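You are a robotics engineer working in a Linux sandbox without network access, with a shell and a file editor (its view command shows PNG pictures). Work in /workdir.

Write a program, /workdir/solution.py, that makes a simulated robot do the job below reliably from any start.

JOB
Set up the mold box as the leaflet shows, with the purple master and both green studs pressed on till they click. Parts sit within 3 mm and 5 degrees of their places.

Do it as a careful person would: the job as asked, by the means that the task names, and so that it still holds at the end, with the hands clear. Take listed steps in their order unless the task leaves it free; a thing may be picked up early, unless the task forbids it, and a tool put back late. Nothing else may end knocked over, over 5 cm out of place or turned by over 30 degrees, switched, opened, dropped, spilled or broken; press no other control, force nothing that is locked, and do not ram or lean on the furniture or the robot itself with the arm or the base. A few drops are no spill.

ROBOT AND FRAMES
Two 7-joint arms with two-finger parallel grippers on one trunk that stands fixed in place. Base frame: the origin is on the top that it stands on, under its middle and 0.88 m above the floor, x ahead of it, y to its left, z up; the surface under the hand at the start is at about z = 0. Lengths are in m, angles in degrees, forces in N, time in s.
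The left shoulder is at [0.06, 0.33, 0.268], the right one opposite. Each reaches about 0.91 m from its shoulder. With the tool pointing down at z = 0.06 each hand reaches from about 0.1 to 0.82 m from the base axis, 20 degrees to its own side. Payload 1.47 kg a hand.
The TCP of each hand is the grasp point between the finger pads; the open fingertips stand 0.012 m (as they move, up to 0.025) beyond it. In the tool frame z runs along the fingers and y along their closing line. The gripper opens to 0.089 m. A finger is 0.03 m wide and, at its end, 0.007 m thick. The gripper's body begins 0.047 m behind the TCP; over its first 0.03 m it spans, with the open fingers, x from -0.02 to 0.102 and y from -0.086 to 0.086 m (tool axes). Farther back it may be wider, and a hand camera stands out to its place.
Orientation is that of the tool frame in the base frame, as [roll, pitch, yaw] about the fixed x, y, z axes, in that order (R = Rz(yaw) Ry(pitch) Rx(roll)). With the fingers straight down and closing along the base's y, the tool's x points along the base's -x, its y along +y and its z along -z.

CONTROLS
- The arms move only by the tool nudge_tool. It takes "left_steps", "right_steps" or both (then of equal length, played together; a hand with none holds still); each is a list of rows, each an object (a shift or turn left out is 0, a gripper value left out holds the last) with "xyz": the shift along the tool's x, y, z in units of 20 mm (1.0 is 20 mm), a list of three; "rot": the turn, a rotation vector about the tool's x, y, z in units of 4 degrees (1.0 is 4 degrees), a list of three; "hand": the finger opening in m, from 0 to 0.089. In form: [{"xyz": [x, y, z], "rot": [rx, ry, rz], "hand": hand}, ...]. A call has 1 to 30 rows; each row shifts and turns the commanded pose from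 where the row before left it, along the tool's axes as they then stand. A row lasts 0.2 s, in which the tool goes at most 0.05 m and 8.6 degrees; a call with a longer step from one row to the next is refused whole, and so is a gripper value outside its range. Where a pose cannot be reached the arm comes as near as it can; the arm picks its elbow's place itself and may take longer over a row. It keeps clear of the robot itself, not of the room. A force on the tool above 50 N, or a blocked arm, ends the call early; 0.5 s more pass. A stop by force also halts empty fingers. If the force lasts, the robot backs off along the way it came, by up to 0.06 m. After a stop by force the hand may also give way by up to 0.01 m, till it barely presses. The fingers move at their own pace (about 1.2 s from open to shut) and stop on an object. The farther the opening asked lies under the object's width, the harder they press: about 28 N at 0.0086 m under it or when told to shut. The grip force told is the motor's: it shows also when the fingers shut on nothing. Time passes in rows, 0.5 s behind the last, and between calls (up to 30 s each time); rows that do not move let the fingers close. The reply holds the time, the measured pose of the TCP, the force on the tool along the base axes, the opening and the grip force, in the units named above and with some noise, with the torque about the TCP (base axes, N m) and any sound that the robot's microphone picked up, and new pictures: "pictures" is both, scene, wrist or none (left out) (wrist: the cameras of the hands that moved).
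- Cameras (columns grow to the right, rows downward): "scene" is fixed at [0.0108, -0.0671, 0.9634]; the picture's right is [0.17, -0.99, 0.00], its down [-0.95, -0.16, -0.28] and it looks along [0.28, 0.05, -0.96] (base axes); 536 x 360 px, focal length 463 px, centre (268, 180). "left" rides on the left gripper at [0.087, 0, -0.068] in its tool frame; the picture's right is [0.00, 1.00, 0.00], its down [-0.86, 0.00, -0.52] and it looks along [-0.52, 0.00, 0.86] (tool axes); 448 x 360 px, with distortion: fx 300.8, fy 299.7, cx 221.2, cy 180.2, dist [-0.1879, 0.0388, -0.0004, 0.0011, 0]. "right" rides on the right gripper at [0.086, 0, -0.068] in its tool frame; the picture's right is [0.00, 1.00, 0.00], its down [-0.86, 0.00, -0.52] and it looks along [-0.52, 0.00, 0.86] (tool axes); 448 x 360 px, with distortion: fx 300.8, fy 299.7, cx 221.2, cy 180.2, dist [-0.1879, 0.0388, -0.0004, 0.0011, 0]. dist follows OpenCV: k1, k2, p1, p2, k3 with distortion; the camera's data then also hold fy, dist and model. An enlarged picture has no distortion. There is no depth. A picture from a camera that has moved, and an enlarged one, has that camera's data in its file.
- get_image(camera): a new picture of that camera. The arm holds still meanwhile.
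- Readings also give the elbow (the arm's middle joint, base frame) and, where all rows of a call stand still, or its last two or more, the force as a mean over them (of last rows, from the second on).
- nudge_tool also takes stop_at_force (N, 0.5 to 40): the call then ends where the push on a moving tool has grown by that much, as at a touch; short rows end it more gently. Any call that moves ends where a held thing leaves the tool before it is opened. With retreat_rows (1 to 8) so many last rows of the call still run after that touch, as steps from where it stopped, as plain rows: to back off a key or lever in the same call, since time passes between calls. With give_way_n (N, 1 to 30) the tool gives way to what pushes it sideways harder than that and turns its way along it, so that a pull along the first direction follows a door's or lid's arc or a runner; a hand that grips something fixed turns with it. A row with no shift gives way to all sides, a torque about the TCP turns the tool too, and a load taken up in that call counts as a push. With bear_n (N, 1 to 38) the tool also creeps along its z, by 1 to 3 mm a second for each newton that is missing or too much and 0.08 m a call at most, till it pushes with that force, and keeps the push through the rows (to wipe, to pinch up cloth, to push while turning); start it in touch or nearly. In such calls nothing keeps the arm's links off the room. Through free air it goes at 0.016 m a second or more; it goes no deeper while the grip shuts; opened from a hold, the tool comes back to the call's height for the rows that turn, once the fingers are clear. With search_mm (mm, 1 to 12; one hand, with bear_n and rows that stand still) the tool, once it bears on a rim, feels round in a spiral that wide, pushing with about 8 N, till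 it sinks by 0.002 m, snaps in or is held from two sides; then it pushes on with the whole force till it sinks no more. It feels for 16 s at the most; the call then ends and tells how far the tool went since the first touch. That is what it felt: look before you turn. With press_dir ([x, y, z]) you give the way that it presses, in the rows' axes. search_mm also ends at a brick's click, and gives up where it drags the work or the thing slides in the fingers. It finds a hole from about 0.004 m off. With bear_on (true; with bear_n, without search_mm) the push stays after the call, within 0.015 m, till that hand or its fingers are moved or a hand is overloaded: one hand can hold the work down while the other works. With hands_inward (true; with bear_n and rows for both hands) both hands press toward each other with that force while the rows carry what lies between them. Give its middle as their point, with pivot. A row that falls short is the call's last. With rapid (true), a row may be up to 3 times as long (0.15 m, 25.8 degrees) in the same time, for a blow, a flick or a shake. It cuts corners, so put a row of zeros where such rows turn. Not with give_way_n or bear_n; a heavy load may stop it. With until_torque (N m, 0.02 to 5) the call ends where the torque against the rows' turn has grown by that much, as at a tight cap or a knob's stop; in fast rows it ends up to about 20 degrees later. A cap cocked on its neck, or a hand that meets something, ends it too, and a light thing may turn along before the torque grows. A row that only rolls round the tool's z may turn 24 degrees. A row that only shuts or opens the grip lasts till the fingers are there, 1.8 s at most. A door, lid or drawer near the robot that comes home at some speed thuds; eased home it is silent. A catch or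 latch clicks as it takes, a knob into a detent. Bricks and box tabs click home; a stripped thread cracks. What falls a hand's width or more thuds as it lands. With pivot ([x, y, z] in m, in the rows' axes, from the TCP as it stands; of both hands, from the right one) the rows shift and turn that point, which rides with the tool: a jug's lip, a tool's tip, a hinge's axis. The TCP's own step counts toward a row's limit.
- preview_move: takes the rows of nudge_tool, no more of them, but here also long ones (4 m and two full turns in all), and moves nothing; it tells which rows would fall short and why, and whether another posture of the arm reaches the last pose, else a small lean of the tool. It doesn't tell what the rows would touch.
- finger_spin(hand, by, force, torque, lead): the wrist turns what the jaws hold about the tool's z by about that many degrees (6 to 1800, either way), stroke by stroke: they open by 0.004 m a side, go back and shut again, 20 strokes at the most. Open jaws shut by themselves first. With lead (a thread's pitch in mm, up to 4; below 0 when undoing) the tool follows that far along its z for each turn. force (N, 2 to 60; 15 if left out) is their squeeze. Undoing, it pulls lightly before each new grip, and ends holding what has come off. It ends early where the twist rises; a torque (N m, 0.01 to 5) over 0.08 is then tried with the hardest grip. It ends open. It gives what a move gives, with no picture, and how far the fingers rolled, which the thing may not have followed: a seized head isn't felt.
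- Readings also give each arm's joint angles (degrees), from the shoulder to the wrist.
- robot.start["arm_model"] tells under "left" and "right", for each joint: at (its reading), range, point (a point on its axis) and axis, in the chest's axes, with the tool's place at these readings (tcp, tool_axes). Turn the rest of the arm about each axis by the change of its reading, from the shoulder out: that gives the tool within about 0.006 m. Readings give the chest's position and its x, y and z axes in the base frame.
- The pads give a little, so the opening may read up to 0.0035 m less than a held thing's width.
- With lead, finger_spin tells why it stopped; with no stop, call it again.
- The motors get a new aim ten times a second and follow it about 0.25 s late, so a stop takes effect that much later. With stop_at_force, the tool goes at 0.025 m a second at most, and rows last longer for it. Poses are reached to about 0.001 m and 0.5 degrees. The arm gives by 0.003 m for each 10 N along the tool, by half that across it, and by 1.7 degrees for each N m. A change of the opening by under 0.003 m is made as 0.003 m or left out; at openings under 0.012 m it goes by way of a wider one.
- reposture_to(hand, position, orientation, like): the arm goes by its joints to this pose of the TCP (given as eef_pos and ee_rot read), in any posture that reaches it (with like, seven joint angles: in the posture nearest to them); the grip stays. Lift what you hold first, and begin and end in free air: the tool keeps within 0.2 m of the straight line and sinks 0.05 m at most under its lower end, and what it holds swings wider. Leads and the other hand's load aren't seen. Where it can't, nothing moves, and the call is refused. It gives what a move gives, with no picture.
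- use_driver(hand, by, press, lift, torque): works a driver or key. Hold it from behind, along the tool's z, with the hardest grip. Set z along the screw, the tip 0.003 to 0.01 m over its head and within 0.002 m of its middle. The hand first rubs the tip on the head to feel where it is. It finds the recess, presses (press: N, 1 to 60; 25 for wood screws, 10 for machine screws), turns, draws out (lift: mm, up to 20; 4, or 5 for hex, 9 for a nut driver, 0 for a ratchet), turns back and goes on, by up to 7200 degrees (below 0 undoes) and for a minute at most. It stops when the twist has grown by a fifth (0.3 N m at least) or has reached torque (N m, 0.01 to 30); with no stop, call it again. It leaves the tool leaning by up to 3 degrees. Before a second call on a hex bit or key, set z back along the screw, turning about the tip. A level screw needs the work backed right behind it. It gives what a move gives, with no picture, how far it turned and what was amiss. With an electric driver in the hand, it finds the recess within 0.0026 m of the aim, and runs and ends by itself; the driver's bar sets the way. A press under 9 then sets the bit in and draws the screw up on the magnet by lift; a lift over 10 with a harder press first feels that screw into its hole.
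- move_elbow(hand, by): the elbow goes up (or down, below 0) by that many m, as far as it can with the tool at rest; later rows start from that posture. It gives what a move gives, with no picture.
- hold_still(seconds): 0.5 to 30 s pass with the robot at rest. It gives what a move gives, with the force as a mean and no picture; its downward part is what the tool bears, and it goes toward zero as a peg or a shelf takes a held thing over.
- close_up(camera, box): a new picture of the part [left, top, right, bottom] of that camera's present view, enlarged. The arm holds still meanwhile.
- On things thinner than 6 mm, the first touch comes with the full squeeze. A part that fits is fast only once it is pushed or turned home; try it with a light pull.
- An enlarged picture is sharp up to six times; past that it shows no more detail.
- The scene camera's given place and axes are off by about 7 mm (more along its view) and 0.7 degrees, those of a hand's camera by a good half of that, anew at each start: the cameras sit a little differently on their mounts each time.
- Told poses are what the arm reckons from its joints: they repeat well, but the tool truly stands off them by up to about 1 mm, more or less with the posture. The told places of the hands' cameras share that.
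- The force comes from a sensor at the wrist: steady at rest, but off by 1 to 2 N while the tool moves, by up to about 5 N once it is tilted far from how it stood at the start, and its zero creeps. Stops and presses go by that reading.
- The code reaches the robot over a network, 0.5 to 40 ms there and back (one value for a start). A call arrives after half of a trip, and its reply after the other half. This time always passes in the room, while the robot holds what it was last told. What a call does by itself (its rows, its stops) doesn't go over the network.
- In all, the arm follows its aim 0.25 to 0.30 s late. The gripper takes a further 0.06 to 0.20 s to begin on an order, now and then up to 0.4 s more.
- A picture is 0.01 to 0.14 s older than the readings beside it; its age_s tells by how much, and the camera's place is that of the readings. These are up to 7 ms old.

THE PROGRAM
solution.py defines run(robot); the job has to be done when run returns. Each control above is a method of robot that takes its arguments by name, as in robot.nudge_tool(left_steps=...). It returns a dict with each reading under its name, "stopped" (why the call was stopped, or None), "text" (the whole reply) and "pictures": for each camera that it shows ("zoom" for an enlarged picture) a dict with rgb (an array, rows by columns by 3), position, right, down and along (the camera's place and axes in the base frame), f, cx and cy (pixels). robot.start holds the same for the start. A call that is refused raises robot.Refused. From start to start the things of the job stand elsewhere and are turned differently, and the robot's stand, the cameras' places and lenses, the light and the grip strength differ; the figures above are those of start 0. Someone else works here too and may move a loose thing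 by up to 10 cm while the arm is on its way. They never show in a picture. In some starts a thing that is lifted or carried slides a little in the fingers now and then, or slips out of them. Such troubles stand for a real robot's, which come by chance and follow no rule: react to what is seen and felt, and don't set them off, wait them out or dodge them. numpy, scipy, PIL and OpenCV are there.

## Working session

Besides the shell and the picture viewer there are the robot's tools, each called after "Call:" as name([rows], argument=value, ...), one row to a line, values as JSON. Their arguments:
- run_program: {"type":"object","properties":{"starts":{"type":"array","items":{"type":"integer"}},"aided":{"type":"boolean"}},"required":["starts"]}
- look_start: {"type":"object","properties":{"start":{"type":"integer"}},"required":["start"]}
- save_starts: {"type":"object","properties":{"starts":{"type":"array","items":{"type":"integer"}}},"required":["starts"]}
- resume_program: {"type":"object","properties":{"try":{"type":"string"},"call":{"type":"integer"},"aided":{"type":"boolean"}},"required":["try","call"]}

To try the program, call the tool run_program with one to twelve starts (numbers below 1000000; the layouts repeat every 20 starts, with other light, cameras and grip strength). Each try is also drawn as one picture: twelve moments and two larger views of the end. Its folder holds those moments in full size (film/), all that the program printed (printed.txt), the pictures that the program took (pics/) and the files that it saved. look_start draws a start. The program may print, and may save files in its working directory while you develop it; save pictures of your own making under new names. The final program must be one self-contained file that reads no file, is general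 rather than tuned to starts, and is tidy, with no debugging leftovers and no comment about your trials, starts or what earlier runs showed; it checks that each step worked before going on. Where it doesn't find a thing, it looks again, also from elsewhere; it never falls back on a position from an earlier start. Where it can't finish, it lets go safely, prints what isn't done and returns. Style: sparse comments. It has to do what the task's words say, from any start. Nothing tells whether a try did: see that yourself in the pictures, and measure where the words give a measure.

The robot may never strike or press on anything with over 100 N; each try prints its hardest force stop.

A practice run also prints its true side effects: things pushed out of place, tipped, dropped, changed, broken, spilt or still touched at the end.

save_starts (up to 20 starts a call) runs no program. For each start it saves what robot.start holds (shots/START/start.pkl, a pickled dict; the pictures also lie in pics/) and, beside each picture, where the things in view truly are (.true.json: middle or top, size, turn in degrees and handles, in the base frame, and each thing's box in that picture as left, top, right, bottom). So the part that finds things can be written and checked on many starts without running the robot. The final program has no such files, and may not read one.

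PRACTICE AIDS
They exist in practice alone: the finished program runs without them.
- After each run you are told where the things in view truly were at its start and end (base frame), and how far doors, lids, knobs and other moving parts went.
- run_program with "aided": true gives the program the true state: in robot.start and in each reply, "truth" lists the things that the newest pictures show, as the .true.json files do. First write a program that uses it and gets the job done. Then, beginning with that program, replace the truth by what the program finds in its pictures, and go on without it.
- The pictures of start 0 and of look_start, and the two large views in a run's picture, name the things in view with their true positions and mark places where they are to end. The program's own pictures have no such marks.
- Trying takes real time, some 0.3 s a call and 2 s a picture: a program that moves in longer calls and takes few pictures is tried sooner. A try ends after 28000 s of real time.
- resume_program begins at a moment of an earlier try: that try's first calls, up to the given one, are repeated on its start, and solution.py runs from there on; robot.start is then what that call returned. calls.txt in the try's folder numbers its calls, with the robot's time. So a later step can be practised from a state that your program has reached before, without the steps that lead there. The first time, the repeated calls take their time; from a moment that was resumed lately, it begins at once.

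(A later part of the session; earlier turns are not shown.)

```bash
cd /workdir/dev && cat src/4_bench.py
```

```text
class Bench:
    """What is known of the work place, and the moves that look at it."""

    def __init__(self, robot):
        self.link = Link(robot)
        self.arms = left, right = Arm(self.link, 'left'), Arm(self.link, 'right')
        left.other, right.other = right, left
        self.arm = right
        self.board, self.base, self.base_seen = None, None, False
        self.parts, self.cleats, self.views, self.doubts = [], [], [], []

    def resting(self):
        return [part for part in self.parts if all(part is not arm.held for arm in self.arms)]

    def loose(self, kind):
        return [part for part in self.resting() if part.kind == kind and part.seat is None]

    def seated(self, kind):
        return [part for part in self.parts if part.kind == kind and part.seat is not None]

    def room(self):
        return STAND + ([block(pose(), (0.47, 1), (-2, 2), (0.42, 2))] if self.board is None else room_solids(self.board))

    def airspace(self):
        return self.room() + [block(pose(), (-2, 2), (-2, 2), (-1, CLUTTER_TOP))]

    def things(self, without=None):
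        solids = [part.solid() for part in self.resting() if part is not without] + self.cleats
        if self.base is not None:
            solids.append(block(self.base, (-BASE_HALF, BASE_HALF), (-BASE_HALF, BASE_HALF), (-BASE_HEIGHT, 0)))
            solids += [solid(self.base @ pose((x, y, 0)), (0.004, 0.004, PIN_HEIGHT), 0.004) for x, y in ((0, 0), *STUD_PINS)]
        return solids

    def obstacles(self, without=None):
        board = [] if self.board is None else [solid(self.board, (*BOARD_HALF, BOARD_TOP))]
        return self.room() + self.things(without) + board + [block(pose(), (-2, 2), (-2, 2), (-1, 0))]

    def lift(self, arm):
        """Raises a hand, with what it holds, above everything on the board."""
        spheres = arm.tool_spheres()
        lowest = np.min(carry(arm.aim, spheres[:, :3])[:, 2] - spheres[:, 3])
        if lowest < CLUTTER_TOP + 0.004:
            arm.rise(arm.aim[2, 3] + CLUTTER_TOP + 0.012 - lowest, 0.012)

    def park(self, arm):
        if np.abs(arm.joints - arm.REST).max() > 0.3:
            self.lift(arm)
            arm.travel(arm.REST, self.airspace())

    def reach(self, options, arms=None):
        """Takes the fittest arm to the start of the best of some (path, bonus) and tells which that is."""
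        paths, bonus = [path for path, _ in options], np.array([extra for _, extra in options])
        choices = []
        arms = arms or [arm for arm in self.arms if arm.held] or self.arms
        for arm in arms if options else ():
            postures, merit = arm.postures(paths, self.obstacles(), arm.other.joints if arm.other.held else arm.REST)
            own_side = np.clip(paths[0][0][1, 3] / 0.1, -1, 1) * (1 if arm.side == 'left' else -1)
            merit = merit + bonus + 0.15 * own_side + 0.1 * (arm is self.arm)
            choices += [(merit[i], i, arm, postures[i]) for i in np.flatnonzero(np.isfinite(merit))]
        problem, failed = Unreachable('out of reach'), []
        for _, i, arm, q in sorted(choices, key=lambda choice: -choice[0]):
            T = paths[i][0]
            if len(failed) > 7 or sum(other is arm and np.abs(T - F)[:, 2:].max() < 0.03 for other, F in failed) > 1:
                continue
            if self.board is not None and not arm.other.held:
                self.park(arm.other)
            self.lift(arm)
            self.arm = arm
            try:
                arm.travel(q, self.airspace(), T)
                arm.preview(paths[i][1:])
                return i
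            except Unreachable as error:
                problem = error
                failed.append((arm, T))
        raise problem

    def overview(self, point, slant=0, headings=(180, 0, 90, -90), arms=None, distance=0.35):
        """A wide picture of a point, along a line that leans by about `slant` toward one of the headings."""
        offset = CAMERA + turn('y', -SIGHT_ANGLE) @ (0, 0, distance)
        self.reach([([tool_at(point, heading, SIGHT_ANGLE - slant - more, offset)], -0.1 * i - more / 30)
                    for i, heading in enumerate(headings) for more in (0, 10)], arms)
        return self.arm.look()

    def in_front(self, point):
        x, y = point[:2] - self.board[:2, 3]
        return x < 0.125 and -0.44 < y < 0.5

    def note_parts(self, view):
        """Adds the loose parts that a wide picture shows and forgets those that are gone from their places."""
        for kind, half in HALF.items():
            found = []
            for part in self.seated(kind) if kind in WALLS else ():
                view.blank_out(part)
            for place, area, outline in view.blobs(kind, BOARD_TOP + half[2]):
                if not self.in_front(place) or view.share_on(outline, self.seated(kind), 1.2) > 0.7:
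                    continue
                if kind in WALLS:
                    found.append(fit_wall(kind, view, outline, place) if area > 4e-4 else None)
                elif 0.3 < area / (4 * half[0] * half[2]) < 3:
                    found.append(pose(place))
            found = [T for T in found if T is not None]
            for part in [part for part in self.parts if part.kind == kind]:
                gaps = [np.linalg.norm(T[:2, 3] - part.p[:2]) for T in found]
                if gaps and min(gaps) < 0.02:
                    found.pop(int(np.argmin(gaps)))
                elif part in self.loose(kind) and view.lacks(part, self.things(part)):
                    self.parts.remove(part)
            for part in [Part(kind, T) for T in found]:
                if part.upright or self.lacking(kind):
                    self.parts.append(part)

    def note_base(self, view, near=None):
        """Updates the base from a picture and gives the dots found, if any."""
        prior = self.base if near is None else near
        z = BOARD_TOP + BASE_HEIGHT if prior is None else prior[2, 3]
        windows = [(np.r_[view.eye[:2], z], 0.28)]
        if prior is not None:
            windows.insert(0, (prior[:3, 3], 0.085))
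        for centre, half in windows:
            dots = [dot for dot in find_dots(view, centre, half) if dot[1][0] < self.board[0, 3] + 0.135]
            guess, matched = match_dots(dots, prior)
            if matched:
                self.place_base(fit_base([(view, matched)], guess)[0])
                return matched
        return None

    def place_base(self, T):
        for part in self.parts:
            if part.seat is not None:
                part.sit(T, part.seat, part.drift)
        self.base, self.base_seen = T, True

    def scan(self, x, y, *how):
        view = self.overview(carry(self.board, (x, y, BOARD_TOP)), *how)
        if not self.base_seen or self.cleats:
            self.note_base(view)
        if self.arm.calibrated:
            self.note_parts(view)
        return view

    def search(self, found, near):
        """Looks over the table, place by place, until `found` holds."""
        spots = [(0, 0), (0, 0.24), (0, -0.24), (0, 0.22, 22, (-90, -70, -110)), (0, -0.22, 22, (90, 70, 110)),
                 (-0.1, 0.12), (-0.1, -0.12), (0.04, 0.11, 20), (0.04, -0.11, 20), (-0.05, 0.34), (-0.05, -0.34),
                 (0, 0.3, 15, (90, 45, 135, 0)), (0, -0.3, 15, (-90, -45, -135, 0))]
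        spots.sort(key=lambda spot: np.linalg.norm(carry(self.board, (*spot[:2], 0))[:2] - near[:2]))
        for spot in spots:
            if found():
                break
            with contextlib.suppress(Unreachable):
                self.scan(*spot)
        return bool(found())

    def trusted(self, part):
        return part.seat is not None or all(np.linalg.norm(part.p[:2] - place[:2]) > 0.025 for place in self.doubts)

    def lacking(self, kind):
        return sum(part.kind == kind and self.trusted(part) for part in self.parts) < COUNT[kind]

    def all_known(self):
        return not any(map(self.lacking, COUNT))

    def find_board(self):
        self.views = []
        for x, y in ((0.27, -0.06), (0.22, -0.15), (0.3, -0.12)):
            self.views.append(self.overview((x, y, 0), arms=self.arms[1:], distance=0.46))
            self.board = fit_board(self.views)
            if self.board is not None:
                break
        else:
            raise GiveUp('the board was not found')
        self.note_base(self.views[-1])
        self.views += [self.scan(0, -0.24), self.scan(0, 0.24)]
        self.board = fit_board(self.views, self.board)

    def find_parts(self):
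        self.board = fit_board(self.views, self.board)
        for view in self.views[-2:]:
            self.note_parts(view)
        for side in (-1, 1):
            self.scan(0, 0.22 * side, 22, [heading * side for heading in (-90, -70, -110)])
        self.search(self.all_known, self.board[:3, 3])
        self.cleats = [solid(at_height(part.T, 0.01), (0.031, 0.0095, 0.01)) for part in self.parts
                       if part.kind in WALLS and part.upright]

    def need_base(self):
        if not self.search(lambda: self.base_seen, (self.arm.pose if self.base is None else self.base)[:3, 3]):
            raise GiveUp('the base was not found')

    def measure_base(self):
        """Measures the base from where the hand stands and tells whether it is still about where it was."""
        before = self.base
        self.base_seen = bool(self.note_base(self.arm.look()))
        return self.base_seen and np.linalg.norm(self.base[:3, 3] - before[:3, 3]) < 0.012 and np.abs(self.base - before).max() < 0.15

    def calibrate(self, arm):
        """Finds how the camera truly sits on the hand, from the base's dots seen from all sides."""
        self.need_base()
        sightings = []
        for side, z, aside in ((180, 0.125, -0.035), (90, 0.125, 0.035), (0, 0.125, -0.035), (-90, 0.125, 0.035),
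                               (0, 0.23, 0), (180, 0.23, 0)):
            before = self.base
            try:
                self.reach([([tool_at((*before[:2, 3], z), side + d, 0, (0, aside, 0))], -abs(d) / 60)
                            for d in (0, -20, 20, -40, 40)], [arm])
            except Unreachable:
                continue
            view = arm.look()
            matched = self.note_base(view)
            if matched and len(matched) > 1:
                sightings.append((view, matched))
        if len(sightings) < 4:
            self.base_seen = False
            raise Setback('too few views of the base')
        base, mount, misfit = fit_base(sightings, at_height(self.base, BOARD_TOP + BASE_HEIGHT), arm.mount)
        if misfit > 0.002:
            raise Setback('the base moved while it was measured')
        arm.mount, arm.calibrated = mount, True
        self.place_base(base)

    def outline(self, part):
        """An enlarged picture of a part from where the hand stands, the part's tangent planes and its rough place."""
        x, y, z = HALF[part.kind]
        view = self.arm.look(part.p, 0.018 + max(x, z))
        for other in self.parts:
            if other.kind == part.kind and other is not part:
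                view.blank_out(other)
        blobs = view.blobs(part.kind, part.p[2])
        place, _, outline = min((blob for blob in blobs if blob[1] > y * z), key=lambda blob: np.linalg.norm(blob[0] - part.p),
                                default=(None, None, None))
        if place is None or np.linalg.norm(place - part.p) > (0.06 if part.kind in WALLS else 0.012 + 0.5 * x):
            return view, [], place
        if part.kind in WALLS:
            # Other things and the sheen cut a wall's patch into pieces.
            outline = np.vstack([outline] + [piece for _, area, piece in blobs if area > 2e-5 and view.share_on(piece, [part], 1) > 0.9])
        return view, view.tangents(outline, place, self.things(part)), place

    def lose(self, part):
        self.parts.remove(part)
        if part.kind in WALLS and not part.upright:
            self.doubts.append(part.p)
        self.note_parts(self.arm.look())
        raise Setback(f'the {NAMES[part.kind]} is not where it was')

    def inspect(self, part):
        """Measures the full pose of a part from two sides."""
        planes, views, wall = [], [], part.kind in WALLS
        radius, near = HALF[part.kind][0], 0.16 if wall else max(0.085, 0.128 - part.p[2])
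        rim = part.p + np.array([(radius * math.cos(a), radius * math.sin(a), 0) for a in np.arange(0, 6, 0.78)])
        ways = [(h, 0, near, 0) for h in range(0, 360, 15)]
        ways += [(h, *way) for h in range(0, 360, 30) for way in ((-20, near, -0.5), (-35, near + 0.03, -1), (0, near + 0.08, -1))]
        for _ in range(2):
            options = []
            for heading, tilt, back, bonus in ways:
                T = tool_at(part.p, heading, tilt, (0, 0, back))
                eye = carry(T, CAMERA)
                if not views or angle_between(eye - part.p, views[0].eye - part.p) > 27:
                    options.append(([T], bonus + 2 * np.mean(sight_gap(eye, rim, self.things(part)) > 0.002)))
            self.reach(options, [self.arm] if views else None)
            view, seen, place = self.outline(part)
            if len(seen) < 15:
                self.lose(part)
            part.T = pose(place, part.T[:3, :3])
            planes.append(seen)
            views.append(view)
        planes, flip = np.vstack(planes), turn('x', 180)
        if wall:
            starts = [turn('xz', (roll, azimuth(part.T[:3, 0]) + d)) for roll in (0, -45, 45, 90) for d in (0, -25, 25)]
        else:
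            starts = [np.eye(3), flip] + [turn('yz', (90, a)) for a in range(0, 360, 45)]
        part.T, misfit = fit_free(part.kind, planes, part.p, starts)
        # Where both ends show nearly the same outline, the hole or the slots tell them apart.
        if (tilt_of(part.T) > 40 if wall else abs(tilt_of(part.T) - 90) > 50) and sum(view.shows_inverted(part) for view in views) > 0:
            part.T, misfit = fit_free(part.kind, planes, part.p, [part.T[:3, :3] @ flip])
        if misfit > 1.5:
            self.parts.remove(part)
            self.doubts.append(part.p)
            raise Setback(f'that was no {NAMES[part.kind]}')
        part.T = settled(part)

    def refine(self, part, lengthwise=0.01):
        """Measures a part from where the hand stands and gives the misfit to resting as it did."""
        start, planes = part.T, self.outline(part)[1]
        if len(planes) < 15:
            return np.inf
        frame = turn('z', azimuth(start[:3, 0]))
        turning = 5 if tilt_of(start) > 45 or part.kind in WALLS else 1e-3
        T, misfit = fit_outline(part.kind, planes, lambda x: pose(start[:3, 3] + frame[:, :2] @ x[:2], turn('z', x[2]) @ start[:3, :3]),
                                (lengthwise, 0.01, turning))
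        if np.linalg.norm(T[:3, 3] - start[:3, 3]) > 0.015:
            return np.inf
        part.T = T
        return misfit

    def face_wall(self, part):
        """Takes a camera to the side of a standing wall, where both of its ends show alike."""
        along = azimuth(part.T[:3, 0])
        self.reach([([tool_at((*part.p[:2], 0.165), along + side + d, tilt)], -abs(d) / 40 - abs(tilt) / 30)
                    for side in (90, -90) for d in (0, -25, 25) for tilt in (0, -15, 12)])


    def sits(self, part):
        """Measures a wall against its seat from where the hand stands."""
        misfit = self.refine(part)
        miss = np.linalg.inv(self.base @ part.seat) @ part.T
        along, across, _ = miss[:3, 3]
        part.sit(self.base, part.seat, along if part.kind == 'blue' else 0)
        return misfit < 1.2 and abs(along) < 0.004 and abs(across) < 0.003 and abs(azimuth(miss[:3, 0])) < 3

    def check_box(self):
        """Checks the walls last put in, from a corner or two; one that is amiss counts as loose again."""
        for kind in WALLS[::-1]:
            suspects = self.seated(kind)
            for corner in (45, 135):
                if suspects:
                    heading = azimuth(self.base[:3, 0]) + corner
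                    self.note_base(self.overview(self.base[:3, 3] + (0, 0, 0.02), 20, (heading, heading + 180), distance=0.26))
                    suspects = [part for part in suspects if not self.sits(part)]
            for part in suspects:
                print(f'A {NAMES[kind]} does not sit right.')
                part.seat = None
            if self.seated(kind):
                return
```

```bash
cd /workdir/dev && cat src/5_job.py
```

```text
class Job(Bench):
    """Handles the parts."""

    def finger_room(self, T, width, solids):
        """The merit and the opening of a grasp at T, if the hand has room there."""
        lowest = min(carry(T, (x, y, tip_reach(width)))[2] for x in (-0.015, 0.015) for y in (-width / 2, width / 2))
        near = [s for s in solids if s[0][2, 3] + np.abs(s[0][2, :3]) @ s[1] > lowest - 0.001]
        for spare in (0.018, 0.011, 0.006):
            opening = min(0.089, width + spare)
            gap = sphere_gap(near, np.vstack([BODY_SPHERES, finger_spheres(opening)]), T)
            if gap > 0.003 or (spare < 0.01 and gap > 0.0005):
                return min(gap, 0.008) / 0.02 + 20 * spare, opening
        return -np.inf, None

    def grasps(self, part, ways):
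        """The best clear grasp for each direction, as (merit, tool pose, width, opening).

        A way is (heading, tilt, where along the tool's x the part is to sit, bonus)."""
        corners, bottom, solids, best = carry(part.T, OUTLINES[part.kind]), part.bottom, self.obstacles(part), {}
        tips = [TIP_HEIGHT[part.kind]]
        if part.kind == 'stud' and len(ways) > 100:
            tips += [0.0055, BOARD_TOP + 0.0012]
        for (heading, tilt, offset, bonus), tip in itertools.product(ways, tips):
            width = np.ptp(corners @ turn('z', heading)[:, 1])
            T = tool_at(part.p, heading, tilt, (offset, 0, tip_reach(width)))
            corner = min(carry(T, (x, 0, tip_reach(width)))[2] for x in (-0.015, 0.015))
            higher = bottom + max(tip - part.p[2], 0.002 - corner)
            if part.kind == 'stud':
                bonus -= 250 * max(0, higher + 0.004) if higher < 0.0035 else np.inf
            T = moved(T, (0, 0, higher))
            merit, opening = self.finger_room(T, width, solids)
            merit += bonus - abs(tilt) / 15
            if merit > best.get((heading, tilt), [-np.inf])[0]:
                best[heading, tilt] = merit, T, width, opening
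        return list(best.values())

    def stray_grasps(self, part):
        """Clear grasps on a wall in any pose, by its faces or by its long edges."""
        solids, found = self.obstacles(part), []
        for axis, sign, pitch, along in itertools.product((1, 2), (1, -1), (0, -15, 15, -30, 30), (0.043, 0.022, 0)):
            y, width = sign * part.T[:3, axis], 2 * HALF[part.kind][axis]
            if abs(y[2]) > 0.75:
                continue
            down = (y[2] * y - (0, 0, 1)) / math.sqrt(1 - y[2] ** 2)
            R = np.c_[np.cross(y, down), y, down] @ turn('y', pitch)
            point = part.p + along * part.T[:3, 0] * np.sign(part.T[:3, 0] @ R[:, 0])
            for rank, deep in enumerate((-0.003, -0.012) if axis == 1 else (0.008, 0.004, 0.001)):
                T = pose(point - R[:, 2] * (tip_reach(width) - deep), R)
                merit, opening = self.finger_room(T, width, solids)
                if opening:
                    merit += 15 * along * (1 if axis == 2 else -1) + (axis == 1 and part.T[2, 2] > 0)
                    found.append((merit - 0.25 * rank - angle_between(R[:, 2], (0, 0, -1)) / 30, T, width, opening))
                    break
        return found

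    def pick(self, part, grasps):
        name, wall = NAMES[part.kind], part.kind in WALLS
        hover = max(0.125, part.bottom + (0.15 if wall else 0.07))

        def path(T):
            back = T @ pose((0, 0, -0.04)) if wall else moved(T, (0, 0, 0.04))
            return [at_height(back, max(hover, back[2, 3] + 0.02)), back, T]

        _, T, width, opening = grasps[self.reach([(path(T), merit) for merit, T, _, _ in grasps])]
        arm, before = self.arm, part.T
        arm.grip(opening)
        # Seen end on, a wall hardly shows its place along its length.
        if self.refine(part, 1e-5 if wall else 0.01) > (2.5 if wall else 1.2):
            self.lose(part)
        above, back, T = path(T if wall and not part.upright else part.T @ np.linalg.inv(before) @ T)
        arm.go(moved(above, (0, 0, -0.01)))
        if arm.slide(back, 0.005, stop=5) or (arm.slide(T, 0.005, stop=5) and arm.pose[2, 3] > T[2, 3] + 0.002):
            raise Setback(f'the fingers met something at the {name}')
        arm.grip(0)
        if not 2 * min(HALF[part.kind]) - 0.003 < arm.opening < width + 0.0035:
            arm.grip(opening)
            raise Setback(f'the fingers missed the {name}')
        arm.held, arm.in_hand = part, between_pads(part.kind, np.linalg.inv(arm.pose) @ part.T, arm.opening)
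        self.lift(arm)

    def let_go(self, spare):
        arm = self.arm
        arm.held.T = arm.pose @ arm.in_hand
        arm.held = None
        arm.grip(min(0.089, arm.opening + spare))

    def above(self, T):
        """The tool pose straight over T from which the hand and its load clear everything on the board."""
        spheres = self.arm.tool_spheres()
        lowest = np.min(carry(T, spheres[:, :3])[:, 2] - spheres[:, 3])
        return moved(T, (0, 0, max(0.02, CLUTTER_TOP + 0.012 - lowest)))

    def set_down(self, places, tilts, roll=0):
        """Puts the held part down at the best of some (point, heading, bonus), with the tool tilted."""
        arm, options = self.arm, []
        part = arm.held
        for (point, heading, bonus), (tilt, extra) in itertools.product(places, tilts):
            T = tool_at(point, heading, tilt, arm.in_hand[:3, 3]) @ pose(R=turn('x', roll))
            T = moved(T, (0, 0, point[2] - Part(part.kind, T @ arm.in_hand).bottom))
            options.append(([self.above(T), T], bonus + extra))
        T = options[self.reach(options, [arm])][0][1]
        if not arm.slide(moved(T, (0, 0, 0.012)), 0.005, stop=5) and not arm.slide(moved(T, (0, 0, -0.03)), 0.001, stop=2.5):
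            raise Setback(f'nothing bore the {NAMES[part.kind]}')
        self.let_go(0.016)
        part.T = settled(Part(part.kind, T @ arm.in_hand))
        self.lift(arm)

    def free_spots(self, part, count=4):
        """The clearest places on the board, each with its merit; a wall is to lie across the board."""
        grid = np.array([(x, y, BOARD_TOP) for x in np.arange(-0.06, 0.041, 0.02) for y in np.arange(-0.16, 0.161, 0.01)])
        length = np.outer(np.linspace(-1, 1, 5), (0.045 * (part.kind in WALLS), 0, 0))
        gap = distance(self.things(part) + self.room(), carry(self.board, grid[:, None] + length) + (0, 0, 0.01)).min(1)
        gap = np.minimum(gap, BOARD_HALF[0] - np.abs(grid[:, 0]) - length.max() / 2)
        spots = carry(self.board, grid)
        merit = np.minimum(gap, 0.055) / 0.02 - 2 * np.linalg.norm(spots - part.p, axis=1)
        best = []
        for i in np.argsort(-merit):
            if len(best) < count and all(np.linalg.norm(spots[i] - spot) > 0.03 for spot, _ in best):
                best.append((spots[i], merit[i]))
        return best

    def put_aside(self):
        """Puts the held part on a clear place: a wall level, the master or a stud with its top toward the robot."""
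        arm = self.arm
        spots = self.free_spots(arm.held)
        if arm.held.kind in WALLS:
            pitch = wrap(math.degrees(math.atan2(arm.in_hand[2, 0], arm.in_hand[0, 0])), 180)
            # Held by its faces and not right way up, it is laid flat.
            topple = arm.opening < 0.012 and arm.in_hand[2, 2] > -0.7
            self.set_down([(spot, heading, merit) for spot, merit in spots for heading in (0, 180)],
                          [(pitch, 0), (0, -9)] if abs(pitch) < 46 else [(0, 0)], 20 * topple)
        else:
            heading = 180 + azimuth(arm.in_hand[:3, 2])
            self.set_down([(spot, heading + d, merit - abs(d) / 200) for spot, merit in spots
                           for d in (0, -45, 45, -90, 90, 180)], [(0, 0)])

    def relocate(self, part):
        """Moves a part to a clear place, by any grasp that there is room for; a wall is stood up there."""
        if part.kind in WALLS:
            self.pick(part, self.stray_grasps(part))
            if self.arm.opening > 0.012:
                self.hand_over()
        else:
            toward = azimuth(part.T[:3, 2])
            self.pick(part, self.grasps(part, [
                (toward + d, tilt, offset, 0.4 * (d % 180 == 0) + 0.4 * (d % 90 == 0) - 40 * abs(offset))
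                for d in range(0, 360, 15) for tilt in (0, -16, 16, -30, 30) for offset in (0, -0.005, 0.005, -0.01, 0.01)]))
        self.put_aside()

    def turn_up(self, part):
        """Turns a stud or the master toward upright."""
        tilt, toward = tilt_of(part.T), azimuth(part.T[:3, 2])
        self.pick(part, self.grasps(part, [(toward + d, 0, -0.005, 0) for d in (range(0, 360, 15) if tilt > 170 else [0])]))
        if part.kind == 'stud' and abs(tilt - 90) < 20:
            # The seated master is the one support that leaves room for a nearly level hand.
            top = self.base[:3, 3] + (0, 0, 2 * HALF['master'][2])
            self.set_down([(top + turn('z', h) @ (0.003, 0, 0), h, 0) for h in range(0, 360, 20)], [(75, 0), (68, -0.5)])
            part.T = pose(top + (0, 0, HALF['stud'][2]))
        else:
            self.set_down([(spot, h, merit) for spot, merit in self.free_spots(part) for h in range(0, 360, 45)],
                          [(65, 0), (56, -0.3)])

    def hand_over(self):
        """Passes a wall that is held by its long edges to the other hand, which takes it by its faces."""
        giver, taker, part = self.arm, self.arm.other, self.arm.held
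        holding = np.linalg.inv(giver.in_hand)
        away = -np.sign(giver.in_hand[0, 0])
        along = carry(holding, (0, 0, tip_reach(giver.opening)))[0] + 0.051 * away
        grasp = tool_at((along, 0, 0.005), 90 - 90 * away, -12, (0, 0, tip_reach(0.006)))
        meetings = [pose((x, 0, 0.22), turn('xz', (roll, yaw)))
                    for x in (0.25, 0.31) for roll in (-35, 35, -55, 55) for yaw in range(0, 360, 30)]
        postures, merit = giver.postures([[T @ holding] for T in meetings], self.airspace(), taker.REST)
        paths = [[T @ grasp @ pose((0, 0, -0.06)), T @ grasp] for T in meetings]
        fit = np.flatnonzero(np.isfinite(merit))
        merit[fit] += [taker.postures([paths[i]], self.airspace(), postures[i])[1][0] for i in fit]
        best = merit.argmax()
        if not np.isfinite(merit[best]):
            raise Setback('there is no room for the hands to meet')
        giver.travel(postures[best], self.airspace(), meetings[best] @ holding)
        self.reach([(paths[best], 0)], [taker])
        taker.grip(0.028)
        taker.go(giver.pose @ giver.in_hand @ grasp, 0.005, stop=5)
        taker.grip(0)
        if abs(taker.opening - 2 * HALF[part.kind][1]) > 0.003:
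            taker.grip(0.028)
            taker.slide(paths[best][0])
            raise Setback('the hands did not meet')
        giver.held, taker.held, taker.in_hand = None, part, np.linalg.inv(grasp)
        giver.grip(0.075)
        giver.slide(giver.aim @ pose((0, 0, -0.06)))

    def hover_over_base(self, targets, bonus=lambda choice: 0):
        """Takes the hand over the best of the paths `targets()`, measures the base from there and gives that path."""
        for _ in range(4):
            self.need_base()
            paths = targets()
            hovers = [self.above(path[0]) if self.arm.held else at_height(path[0], 0.125) for path in paths]
            choice = self.reach([([hover, *path], bonus(i)) for i, (hover, path) in enumerate(zip(hovers, paths))])
            if self.measure_base():
                path = targets()[choice]
                self.arm.go(at_height(path[0], self.arm.aim[2, 3] - 0.004), 0.005, stop=4)
                return path
        raise Setback('the base does not stay in its place')

    def centre_base(self):
        """Draws an overhanging base onto the board, so that it cannot tip under a push."""
        self.need_base()
        local = carry(np.linalg.inv(self.board), self.base[:3, 3])[:2]
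        need = np.clip(local, 0.049 - BOARD_HALF, BOARD_HALF - 0.049) - local
        if np.linalg.norm(need) < 0.009:
            return
        shift = self.board[:3, :2] @ need
        goal = solid(moved(self.base, shift), (BASE_HALF, BASE_HALF, BASE_HEIGHT))
        for part in self.loose('master') + self.loose('stud'):
            if sphere_gap([goal], part.spheres(part.T)) < 0.015:
                self.inspect(part)
                with contextlib.suppress(Unreachable):
                    self.relocate(part)
        if self.arm.held:
            raise Setback('there is no room to put things aside')
        width, tip = (0.038, 0.014) if self.seated('master') else (0.008, 0.002)

        def paths():
            grasps = [tool_at(self.base[:3, 3] + (0, 0, tip + tip_reach(width)), azimuth(shift) + d)
                      for d in (90, -90, 60, -60, 120, -120)]
            return [[T, moved(T, shift)] for T in grasps]

        start, end = self.hover_over_base(paths, lambda choice: 0.3 * (choice < 2))
        arm = self.arm
        arm.grip(width + 0.012)
        arm.go(start, 0.005, stop=5)
        arm.grip(0)
        if abs(arm.opening - width) < 0.003:
            arm.slide(end, 0.003, stop=15)
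            self.place_base(moved(self.base, arm.pose[:3, 3] - start[:3, 3]))
        arm.grip(width + 0.012)
        arm.rise(0.125)
        if not self.measure_base() or np.linalg.norm(self.base[:2, 3] - end[:2, 3]) > 0.01:
            raise Setback('the base did not come along')

    def nearest_loose(self, kind):
        def sure():
            return [part for part in self.loose(kind) if self.trusted(part)]

        if not self.search(sure, self.arm.pose[:3, 3]) and not self.loose(kind):
            raise GiveUp(f'no loose {NAMES[kind]} was found')
        return min(sure() or self.loose(kind), key=lambda part: np.linalg.norm(part.p - self.base[:3, 3]))

    def take(self, kind, ways):
        """Takes a loose part in one of the `ways(part)`, after standing it up or moving it clear if need be."""
        for _ in range(7):
            part = self.nearest_loose(kind)
            standing_wall = kind in WALLS and part.upright
            if standing_wall:
                self.face_wall(part)
            if not standing_wall or self.refine(part) > 1.2:
                self.inspect(part)
            if kind in WALLS and not part.upright:
                raise Setback(f'the {NAMES[kind]} has fallen over')
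            try:
                if part.upright:
                    return self.pick(part, self.grasps(part, ways(part)))
                if tilt_of(part.T) > 45:
                    self.turn_up(part)
                    continue
            except Unreachable:
                if self.arm.held:
                    raise
            self.relocate(part)
        raise Setback(f'the {NAMES[kind]} could not be stood up')

    def fit_on_pin(self, kind, seat):
        def outward():
            return azimuth(self.base[:3, :3] @ seat[:3, 3])

        def ways(_):
            if kind == 'master':
                return [(h, 0, 0, 0) for h in range(0, 360, 15)]
            return [(h, 0, offset, -abs(wrap(h - outward() - flip)) / 300)
                    for h in range(0, 360, 15) for offset, flip in ((-0.003, 0), (0.003, 180))]

        def paths():
            # A stud is held toward the master, so that the fingers pass beside it.
            headings = range(0, 360, 30) if kind == 'master' else [outward() + 180 * (arm.in_hand[0, 3] > 0)]
            return [[tool_at((self.base @ seat)[:3, 3], heading, 0, arm.in_hand[:3, 3])] for heading in headings]

        self.take(kind, ways)
        arm, part = self.arm, self.arm.held
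        T, = self.hover_over_base(paths)
        borne = arm.slide(moved(T, (0, 0, PIN_HEIGHT + 0.005)), 0.005, stop=5)
        borne = borne or arm.slide(moved(T, (0, 0, -0.004)), 0.0015, stop=5)
        for _ in range(2):
            if borne and 0.0035 < arm.pose[2, 3] - T[2, 3] < 0.018:
                arm.feel_for_hole()
        if not borne or arm.pose[2, 3] > T[2, 3] + 0.0035:
            raise Setback(f'the {NAMES[kind]} did not go onto its pin')
        self.let_go(0.009)
        self.press_home(part)
        part.sit(self.base, seat)

    def press_home(self, part):
        """Presses on the top of a part on its pin with shut fingers, until it has clicked."""
        arm = self.arm
        needed = 1 + len(self.seated('master') + self.seated('stud'))
        if self.link.clicks < needed:
            top = (*part.p[:2], self.base[2, 3] + 2 * HALF[part.kind][2])
            T = tool_at(top, azimuth(arm.aim[:3, 0]), 0, (np.sign(arm.in_hand[0, 3]) * 0.004, 0, tip_reach(0)))
            arm.go(moved(T, (0, 0, 0.014)), 0.01)
            arm.grip(0)
            if not arm.slide(moved(T, (0, 0, -0.004)), 0.002, stop=4) or arm.pose[2, 3] > T[2, 3] + 0.005:
                raise Setback(f'the {NAMES[part.kind]} is not on its pin')
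        for force, preload in ((20, 0), (38, 0), (38, 0.004), (38, 0.007)):
            if self.link.clicks < needed:
                if preload:
                    arm.slide(moved(arm.aim, (0, 0, -preload)), 0.002)
                arm.slide(moved(arm.aim, (0, 0, -0.03)), 0.001, stop=force)
        self.lift(arm)
        if self.link.clicks < needed:
            raise Setback(f'the {NAMES[part.kind]} did not click')

    def feel_down(self, T, z):
        """Lowers the held wall at about T until the hand is under z, feeling sideways where it sticks."""
        arm = self.arm
        for step in FEELING:
            goal = moved(T, turn('z', azimuth(T[:3, 0]))[:, :2] @ step)
            arm.slide(at_height(goal, arm.aim[2, 3]), 0.005, stop=8)
            arm.slide(at_height(goal, z - 0.008), 0.002, stop=7)
            if arm.pose[2, 3] < z:
                return True
        return False

    def lower_wall(self, T, seat):
        """Lowers the held wall into its seat, for which the tool's pose is about T."""
        arm, crossing = self.arm, self.arm.held.kind == 'orange'
        depth = 2 * HALF['blue'][2] if crossing else GROOVE_DEPTH
        # A touch beside its place gives the height to reach, however deep the wall hangs in the fingers.
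        beside = moved(T, self.base[:3, :3] @ (0.25 * seat[:3, 3] * (1, 1, 0) + 0.01 * crossing * seat[:3, 0]))
        arm.go(at_height(beside, arm.aim[2, 3]), 0.005, stop=4)
        if not (arm.slide(moved(beside, (0, 0, depth + 0.012)), 0.005, stop=4)
                or arm.slide(moved(beside, (0, 0, depth - 0.007)), 0.003, stop=3)) or arm.pose[2, 3] > T[2, 3] + depth + 0.02:
            return False
        floor = arm.pose[2, 3] - depth
        arm.rise(arm.pose[2, 3] + 0.003)
        if crossing:
            # Aimed at the slots where they are, it then draws the blue walls into line.
            first, second = sorted(self.seated('blue'), key=lambda part: part.seat[0, 3])
            slots = self.base @ seat @ level(0, (first.drift + second.drift) / 2, 0, math.degrees((second.drift - first.drift) / 0.08))
            if not self.feel_down(slots @ np.linalg.inv(self.base @ seat) @ T, floor + 0.02):
                return False
            first.drift = second.drift = 0.0
        return self.feel_down(T, floor + 0.003)

    def fit_wall(self, kind, seat):
        self.take(kind, lambda part: [(azimuth(part.T[:3, 0]) + flip, tilt, 0, 0) for flip in (0, 180) for tilt in (0, -18, 18)])
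        arm, part = self.arm, self.arm.held
        T, = self.hover_over_base(lambda: [[self.base @ seat @ level(0, 0, 0, flip) @ np.linalg.inv(arm.in_hand)] for flip in (0, 180)])
        if not self.lower_wall(T, seat):
            raise Setback(f'the {NAMES[kind]} did not go into its groove')
        self.let_go(0.01)
        part.sit(self.base, seat)

    def missing(self):
        return [(kind, seat) for kind, seat in PLAN if not any(part.seat is seat for part in self.parts)]

    def advance(self):
        """Checks the box, then does the next thing. Tells whether there was nothing left to do."""
        self.check_box()
        if not self.missing():
            return True
        kind, seat = self.missing()[0]
        strays = [part for part in self.resting() if part.kind in WALLS and part.seat is None
                  and (not part.upright or (part.kind != kind and np.linalg.norm(part.p - self.base[:3, 3]) < 0.09))]
        if kind not in WALLS:
            self.centre_base()
            self.fit_on_pin(kind, seat)
        elif strays:
            for part in strays[::-1]:
                self.inspect(part)
            topmost = max(strays, key=lambda part: part.p[2])
            if not topmost.upright or topmost.bottom > BOARD_TOP + 0.006:
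                self.relocate(topmost)
        else:
            self.fit_wall(kind, seat)
        return False

    def empty_fingers(self, arm, part):
        """After a slip: lets out, low over a clear place, what may have lodged between the fingers."""
        arm.grip(0)
        if arm.opening > 0.0008:
            poses = [tool_at(spot + (0, 0, 0.004), heading, 0, (0, 0, tip_reach(0.02)))
                     for spot, _ in self.free_spots(part) for heading in range(0, 360, 90)]
            arm.slide(poses[self.reach([([at_height(T, 0.15), T], 0) for T in poses], [arm])], 0.005, stop=4)
            arm.grip(0.025)
        arm.grip(0.05)

    def recover(self, setback):
        where = self.arm.pose[:3, 3]
        if isinstance(setback, Slipped):
            self.parts.remove(setback.part)
            self.empty_fingers(setback.arm, setback.part)
        self.lift(self.arm)
        for arm in self.arms:
            if arm.held:
                self.arm = arm
                self.put_aside()
        if self.cleats:
            self.search(self.all_known, where)

    def attempt(self, step, *arguments):
        setback = None
        for _ in range(8):
            try:
                if setback:
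                    self.recover(setback)
                return step(*arguments)
            except Setback as trouble:
                print('Setback:', trouble)
                setback = trouble
        raise GiveUp('too many setbacks')

    def work(self):
        self.attempt(self.find_board)
        for arm in self.arms:
            self.attempt(self.calibrate, arm)
        self.attempt(self.find_parts)
        if not any(self.attempt(self.advance) for _ in range(24)):
            raise GiveUp('the parts do not stay in their places')

    def withdraw(self):
        for arm in self.arms:
            if arm.held:
                self.arm = arm
                with contextlib.suppress(Setback):
                    self.put_aside()
            with contextlib.suppress(Setback):
                self.park(arm)


def run(robot):
    job = Job(robot)
    try:
        job.work()
        print('The mold box is set up.')
    except GiveUp as reason:
        print(f"Not done, as {reason}. Not in place: {', '.join(NAMES[kind] for kind, _ in job.missing())}.")
    finally:
        job.withdraw()
```

```bash
cd /workdir/dev && cat tail.py brief.sh build.sh ed.py; cat off.py t2.py fake.py | head -150; ls /workdir/runs | tail -20
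```

```text
# ======== development tail ========
import pickle, time, traceback, sys
_print = print
LOG, MOVES = open('log.txt', 'w'), open('moves.txt', 'w')
def print(*a, **k):
    _print(*a, file=LOG, flush=True)
    if str(a[0]).startswith(('Not done', 'The mold', 'END', 'Traceback', 'SHOW')): _print(*a)
np.set_printoptions(precision=4, suppress=True, linewidth=200)
DEV = dict(views=[], truth={}, calls=0, t0=time.process_time(), job=None, tag='')
TN = {'master': 'paperweight master', 'stud': 'locating stud', 'blue': 'blue wall', 'orange': 'orange wall', 'base': 'grooved base'}
def _near(kind, p):
    c = [t for t in DEV['truth'].get('now', []) if t['name'] == TN[kind]]
    if not c: return 'no truth'
    t = min(c, key=lambda t: np.linalg.norm(np.array(t['centre'])[:2] - p[:2]))
    e = (p - t['centre']) * 1000
    if kind == 'base': e[2] -= 5
    return 'err %s true %s yaw %d tilt %d' % (e.round(1), t['centre'], t['yaw'], t['tilt'])
_call = Link.call
def call(self, name, **kw):
    DEV['calls'] += 1
    try:
        r = _call(self, name, **kw)
    except Setback as e:
        h = kw.get('hand', 'right')
        print('      #%d REFUSED' % DEV['calls'], str(e)[:200], {k: np.round(v, 3).tolist() if isinstance(v, list) and k != h + '_steps' and 'steps' not in k else v for k, v in kw.items() if 'steps' not in k}, 'from', self.readings[h + '_joint angles'], self.readings[h + '_eef_pos'])
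        raise
    if 'truth' in r and r.get('pictures'): DEV['truth']['now'] = r['truth']
    ex = [l[:170] for l in r['text'].split('\n') if l and not l.startswith(('left', 'right', 'chest', 'clock', 'truth', 'picture', 'scene', 'zoom', 'head pan', 'stops so far'))]
    ex = [l for l in ex if 'changed by as much' not in l]
    if ex and name not in ('get_image', 'close_up') and 'every row' not in ex[0]: print('      #%d' % DEV['calls'], name, ex)
    h = kw.get('hand') or ('left' if 'left_steps' in kw else 'right')
    if 'left_eef_pos' in r: _print(DEV['calls'], name, h, r[h + '_eef_pos'], r[h + '_ee_rot'], r[h + '_joint angles'], r[h + '_force'], r[h + '_grip_width'], np.round(kw['like']).tolist() if 'like' in kw else (len(kw.get(h + '_steps', [])), kw.get('stop_at_force')), r['stopped'] and r['stopped'][:60], file=MOVES, flush=True)
    if r.get('pictures'): DEV['pic'] = list(r['pictures'].values())[0]
    return r
Link.call = call
_vinit = View.__init__
def vinit(self, picture, arm):
    _vinit(self, picture, arm)
    p = dict(picture); p['png'] = cv2.imencode('.png', p.pop('rgb'))[1].tobytes()
    j = DEV['job']
    DEV['views'].append(dict(pic=p, call=DEV['calls'], side=arm.side, tool=arm.pose, opening=arm.opening, mount=arm.mount, gains=arm.gains, truth=DEV['truth'].get('now'),
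        held=arm.held.kind if arm.held else None, in_hand=arm.in_hand, tag=[f.name for f in traceback.extract_stack()[-7:-2]], base=j.base, board=j.board, parts=[(q.kind, q.T, q.seat) for q in j.parts]))
View.__init__ = vinit
def _wrap(cls, name, after=None, before=None):
    f = getattr(cls, name)
    def g(self, *a, **k):
        if before: before(self, *a, **k)
        r = f(self, *a, **k)
        if after: after(self, r, *a, **k)
        return r
    g.__name__ = name
    setattr(cls, name, g)
def _pp(part): return '%s %s tilt %.0f az %.0f | %s' % (part.kind, part.p, tilt_of(part.T), azimuth(part.T[:3, 0 if part.kind in WALLS else 2]), _near(part.kind, part.p))
_fo = fit_outline
def fit_outline(*a):
    r = _fo(*a); DEV['misfit'] = r[1]; DEV['n'] = len(a[1]); return r
_fr = fit_free
def fit_free(*a):
    r = _fr(*a); DEV['misfit'] = r[1]; return r
_fb = fit_base
def fit_base(*a):
    r = _fb(*a); DEV['bfit'] = (r[2], [len(m) for _, m in a[0]]); return r
_wrap(Bench, 'find_parts', lambda s, r: print('survey board', s.board[:2, 3], round(azimuth(s.board[:3, 0]), 1), 'base', None if s.base is None else s.base[:3, 3], [(p.kind, _near(p.kind, p.p)[4:22]) for p in s.parts]))
_wrap(Bench, 'calibrate', lambda s, r, arm: print('calibrated', arm.side, (arm.mount[:3, 3] * 1000).round(1), Rotation.from_matrix(arm.mount[:3, :3]).as_rotvec(degrees=True).round(2), '%.2f' % (DEV['bfit'][0] * 1000), DEV['bfit'][1], _near('base', s.base[:3, 3])))
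_wrap(Bench, 'measure_base', lambda s, r: print('  base', r, s.base[:3, 3], round(azimuth(s.base[:3, 0]), 1), '%.2f' % (DEV['bfit'][0] * 1000), DEV['bfit'][1], _near('base', s.base[:3, 3])))
def _held(s, r):
    a = s.arm
    if a.held:
        c = [t for t in DEV['truth'].get('now', []) if t['name'] == TN[a.held.kind]]
        E = a.pose @ a.in_hand
        if c:
            t = min(c, key=lambda t: np.linalg.norm(np.array(t['centre']) - E[:3, 3]))
            print('  HELD', a.held.kind, 'true-exp(tool)', (a.pose[:3, :3].T @ (t['centre'] - E[:3, 3]) * 1000).round(1), 'tilt', t['tilt'], 'exp %.0f' % tilt_of(E), 'w', a.opening, 'gf', a.reading('gripper_force'))
        else: print('  HELD', a.held.kind, 'not in view', a.opening)
_wrap(Bench, 'measure_base', _held)
_hs = View.hole_shade
def hs(self, part):
    r = _hs(self, part); print('    shade %.2f' % r); return r
View.hole_shade = hs
_wrap(Bench, 'inspect', lambda s, r, p: print('  inspect %.2f' % DEV['misfit'], s.arm.side, _pp(p)))
_wrap(Bench, 'refine', lambda s, r, p, *a: print('  refine %.2f n%d' % (r, DEV['n']), _pp(p)))
_wrap(Job, 'pick', lambda s, r, p, *a, **k: print('  picked #%d' % DEV['calls'], s.arm.side, 'head %.0f' % azimuth(s.arm.pose[:3, 0]), 'w', s.arm.opening, 'in_hand', s.arm.in_hand[:3, 3], 'q', np.degrees(s.arm.joints).round()))
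_wrap(Job, 'let_go', None, lambda s, *a, **k: print('  let go #%d' % DEV['calls'], s.arm.pose[:3, 3], 'part', (s.arm.pose @ s.arm.in_hand)[:3, 3], 'head %.0f' % azimuth(s.arm.pose[:3, 0]), 'q', np.degrees(s.arm.joints).round()))
_wrap(Bench, 'sits', lambda s, r, p: print('  seated', r, 'drift %.1f' % (p.drift * 1000), DEV['bfit'][1], _pp(p)))
_wrap(Job, 'attempt', None, lambda s, step, *a: print('STEP #%d' % DEV['calls'], step.__name__, [k for k, _ in s.missing()[:1]], 't=%.0f cpu=%.0f' % (s.link.readings['clock'], time.process_time() - DEV['t0'])))
def _state(s):
    DEV.setdefault('states', {})[DEV['calls']] = pickle.dumps(dict(board=s.board, base=s.base, cleats=s.cleats, clicks=s.link.clicks, arm=s.arm.side, doubts=s.doubts,
        arms=[(a.mount, a.gains, a.aim) for a in s.arms], parts=[(p.kind, p.T, next((i for i, (_, t) in enumerate(PLAN) if t is p.seat), None), p.drift) for p in s.parts]))
    pickle.dump(DEV['states'], open('states.pkl', 'wb'))
_wrap(Job, 'advance', None, _state)
_wrap(Job, 'hand_over', lambda s, r: print('  handed over #%d' % DEV['calls'], s.arm.side, s.arm.opening))
def restore(robot, name, call):
    first = pickle.load(open('/workdir/runs/%s/start.pkl' % name, 'rb'))
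    robot.start = {**first, **robot.start, 'pictures': first['pictures']}
    d = pickle.loads(pickle.load(open('/workdir/runs/%s/states.pkl' % name, 'rb'))[call])
    j = Job(robot); j.board, j.base, j.cleats, j.link.clicks, j.doubts, j.base_seen = d['board'], d['base'], d['cleats'], d['clicks'], d['doubts'], True
    for a, (m, g, aim) in zip(j.arms, d['arms']):
        a.mount, a.gains, a.aim, a.calibrated = m, g, aim, True
        if a.side == d['arm']: j.arm = a
    for k, T, i, drift in d['parts']:
        p = Part(k, T); p.seat, p.drift = None if i is None else PLAN[i][1], drift; j.parts.append(p)
    DEV['calls'] = call
    return j
def _sl(s, r, T, step=0.03, stop=None):
    if r: print('      #%d touch' % DEV['calls'], stop, 'at', ((s.pose[:3, 3] - T[:3, 3]) * 1000).round(1))
_wrap(Arm, 'slide', _sl)
_jinit = Bench.__init__
def jinit(self, robot):
    DEV['job'] = self; _jinit(self, robot)
Bench.__init__ = jinit
_run = run
def run(robot):
    try:
        if 'arm_model' in robot.start: pickle.dump({k: robot.start[k] for k in robot.start if k != 'truth'}, open('start.pkl', 'wb'))
        _run(robot)
    except Exception:
        print(traceback.format_exc()[-900:].join(['Traceback ', '']))
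    print('END calls', DEV['calls'], 'views', len(DEV['views']), 'cpu %.0f' % (time.process_time() - DEV['t0']))
    pickle.dump(DEV['views'], open('views.pkl', 'wb'))
#!/bin/bash
for d in /workdir/runs/$1*; do echo "== $(basename $d)"; grep -E "Setback|seated False|not sit|Not done|Traceback|handed|SHOW|stopped in|touch 8" $d/log.txt | grep -v "stopped in row.*force" | cut -c1-${2:-150}; echo "   refused $(grep -c REFUSED $d/log.txt) picks $(grep -c picked $d/log.txt) wall-touches $(grep -c 'touch 7' $d/log.txt)"; done
#!/bin/bash
cd /workdir/dev
cat src/*.py > main.py
if [ "$1" = final ]; then cp main.py ../solution.py; else cat main.py tail.py $1 > ../solution.py; fi
python3 -m pyflakes main.py 2>/dev/null; python3 -c "import ast;ast.parse(open('/workdir/solution.py').read())"; wc -l main.py
G,A,V,B,J=['/workdir/dev/src/'+x for x in ('1_geometry.py','2_arm.py','3_vision.py','4_bench.py','5_job.py')]
def sub(f,a,b):
    s=open(f).read(); assert s.count(a)==1,(f,a,s.count(a)); open(f,'w').write(s.replace(a,b))
def between(f,a,b,new):
    s=open(f).read(); i=s.index(a); j=s.index(b,i+1) if b else len(s); open(f,'w').write(s[:i]+new+s[j:])
import sys, pickle, types, glob
sys.path.insert(0,'/workdir/dev')
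from main import *
np.set_printoptions(precision=4, suppress=True, linewidth=200)
def load(run):
    out=[]
    f=(glob.glob(f'/workdir/runs/{run}/views.pkl') or glob.glob(f'/workdir/runs/{run}*/views.pkl'))[0]
    for d in pickle.load(open(f,'rb')):
        p=dict(d['pic']); p['rgb']=cv2.imdecode(np.frombuffer(p['png'],np.uint8),1)
        arm=types.SimpleNamespace(pose=d['tool'],opening=d['opening'],mount=d['mount'],gains=d['gains'],side=d['side'])
        v=View(p,arm); v.d=d; v.raw=p['rgb']; out.append(v)
    return out
def draw(v, kinds=('master','stud','blue','orange'), fits=()):
    im=np.clip(v.rgb,0,255).astype(np.uint8).copy()
    im[~v.free]//=2
    for k in kinds:
        cs=cv2.findContours(colour_mask(v.rgb,k).astype(np.uint8),cv2.RETR_EXTERNAL,cv2.CHAIN_APPROX_NONE)[0]
        cv2.drawContours(im,cs,-1,(255,255,0),1)
    for k,T in fits:
        h=cv2.convexHull((v.pixels(carry(T,OUTLINES[k]))*16).astype(np.int32)); cv2.polylines(im,[h],True,(255,0,0),1,cv2.LINE_AA,4)
    return im
def sheet(ims, cols, out, labels=None, rot=True, scale=1):
    ims=[np.ascontiguousarray(i[::-1,::-1] if rot else i) for i in ims]
    H=max(i.shape[0] for i in ims); W=max(i.shape[1] for i in ims)
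    S=np.zeros((H*((len(ims)+cols-1)//cols),W*cols,3),np.uint8)
    for n,i in enumerate(ims):
        if labels: cv2.putText(i,str(labels[n]),(3,14),cv2.FONT_HERSHEY_SIMPLEX,0.5,(0,255,255),1)
        S[n//cols*H:n//cols*H+i.shape[0],n%cols*W:n%cols*W+i.shape[1]]=i
    if scale!=1: S=cv2.resize(S,None,fx=scale,fy=scale,interpolation=cv2.INTER_AREA)
    cv2.imwrite(out,S[...,::-1])
from off import *
import sys
run,name,lo,hi=sys.argv[1],sys.argv[2],int(sys.argv[3]),int(sys.argv[4])
for v in load(run):
    if lo<=v.d['call']<=hi:
        print(v.d['call'],v.d['side'],v.d['tag'][-2:],[(t['centre'],t['yaw'],t['tilt']) for t in v.d['truth'] if t['name'].startswith(name)])
import sys,pickle,types
sys.path.insert(0,'/workdir/dev')
import main
from main import *
import truth
np.set_printoptions(precision=4, suppress=True, linewidth=200)
KN={'paperweight master':'master','locating stud':'stud','blue wall':'blue','orange wall':'orange'}
class Robot:
    class Refused(Exception): pass
    def __init__(s,n): s.start=dict(pickle.load(open(f'/workdir/shots/{n}/start.pkl','rb')))
def setq(arm,q):
    r=arm.link.readings=dict(arm.link.readings); T=arm.chain.forward(q[None])[2][0]
    r[arm.side+'_joint angles']=np.degrees(q).tolist(); r[arm.side+'_eef_pos']=T[:3,3].tolist()
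    r[arm.side+'_ee_rot']=Rotation.from_matrix(T[:3,:3]).as_euler('xyz',degrees=True).tolist(); arm.aim=T
def travel(self,goal,solids,T=None):
    self.route(goal,solids); setq(self,goal)
def slide(self,T,step=0.03,stop=None):
    q=self.joints[None]
    for t in np.linspace(0,1,5)[1:]:
        q,e=self.chain.solve(q,pose(self.aim[:3,3]*(1-t)+t*T[:3,3],T[:3,:3])[None],10)
    setq(self,q[0]); return False
def grip(self,w):
    self.link.readings=dict(self.link.readings); self.link.readings[self.side+'_grip_width']=w if w else 0.014
Arm.travel,Arm.slide,Arm.grip=travel,slide,grip
def make(n,parts=True):
    j=Job(Robot(n)); c,yaw=truth.board(n); j.board=level(*c,0,yaw)
    for t in truth.things(n):
        if t['name']=='grooved base': j.base=level(*t['centre'][:2],0.027,t['yaw']+90)
        if t['name'] in KN:
            k=KN[t['name']]
            if k in WALLS: T=level(*t['centre'],t['yaw'])
            else: T=pose(t['centre'],turn('yz',(t['tilt'],t['yaw']-90 if t['tilt']==90 else 180)))
            if not any(np.linalg.norm(p.p-T[:3,3])<0.01 for p in j.parts): j.parts.append(Part(k,T))
    j.cleats=[solid(at_height(p.T,0.01),(0.031,0.0095,0.01)) for p in j.parts if p.kind in WALLS]
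    for a in j.arms: setq(a,a.REST); a.calibrated=True
    return j
def why(j,arm,T,n=60):
    """best-of constraints for a pose"""
    goals=np.repeat(T[None],n,0); q,_=arm.chain.solve(arm.random.uniform(*arm.SEEDS,(n,7)),goals,30)
    mid=(arm.chain.low+arm.chain.high)/2; q=(q-mid+np.pi)%(2*np.pi)-np.pi+mid
    q,e=arm.chain.solve(q,goals,5); m=arm.chain.margin(q)
    c,r=arm.chain.spheres(q,BODY_SPHERES); o,orr=arm.other.chain.spheres(arm.REST[None],arm.other.tool_spheres()[::3])
    room=distance(j.obstacles(),c[:,4:])-r[4:]
    ac=(np.linalg.norm(c[:,:,None]-o[0],axis=-1)-r[:,None]-orr).min((1,2))
    own=(np.linalg.norm(c[:,12:,None]-c[:,None,:5],axis=-1)-r[12:,None]-r[:5]).min((1,2))
    g=arm.clearance(q,j.obstacles(),BODY_SPHERES,arm.REST)
    s=np.where(e>0,np.minimum((g-0.003)/0.01,(m-6)/8),-99); i=s.argmax()
    return '%s q %s margin %.0f ease %.3f room %.3f(sphere %d) across %.3f own %.3f'%(arm.side,np.degrees(q[i]).round(),m[i],e[i],room[i].min(),room[i].argmin()+4,ac[i],own[i])
def from_run(run,i=-1):
    d=pickle.load(open(f'/workdir/runs/{run}/views.pkl','rb'))[i]
    j=make(int(run.split('start')[1])%20); j.board,j.base=d['board'],d['base']; j.parts=[]
    for k,T,s in d['parts']:
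        p=Part(k,T); p.seat=s; j.parts.append(p)
    return j
016_start7
017_start1
017_start18
017_start2
017_start4
017_start7
017_start9
018_start0
019_start0
019_start1
019_start3
019_start4
019_start7
019_start9
020_start14
020_start18
020_start19
020_start3
020_start6
020_start7
```

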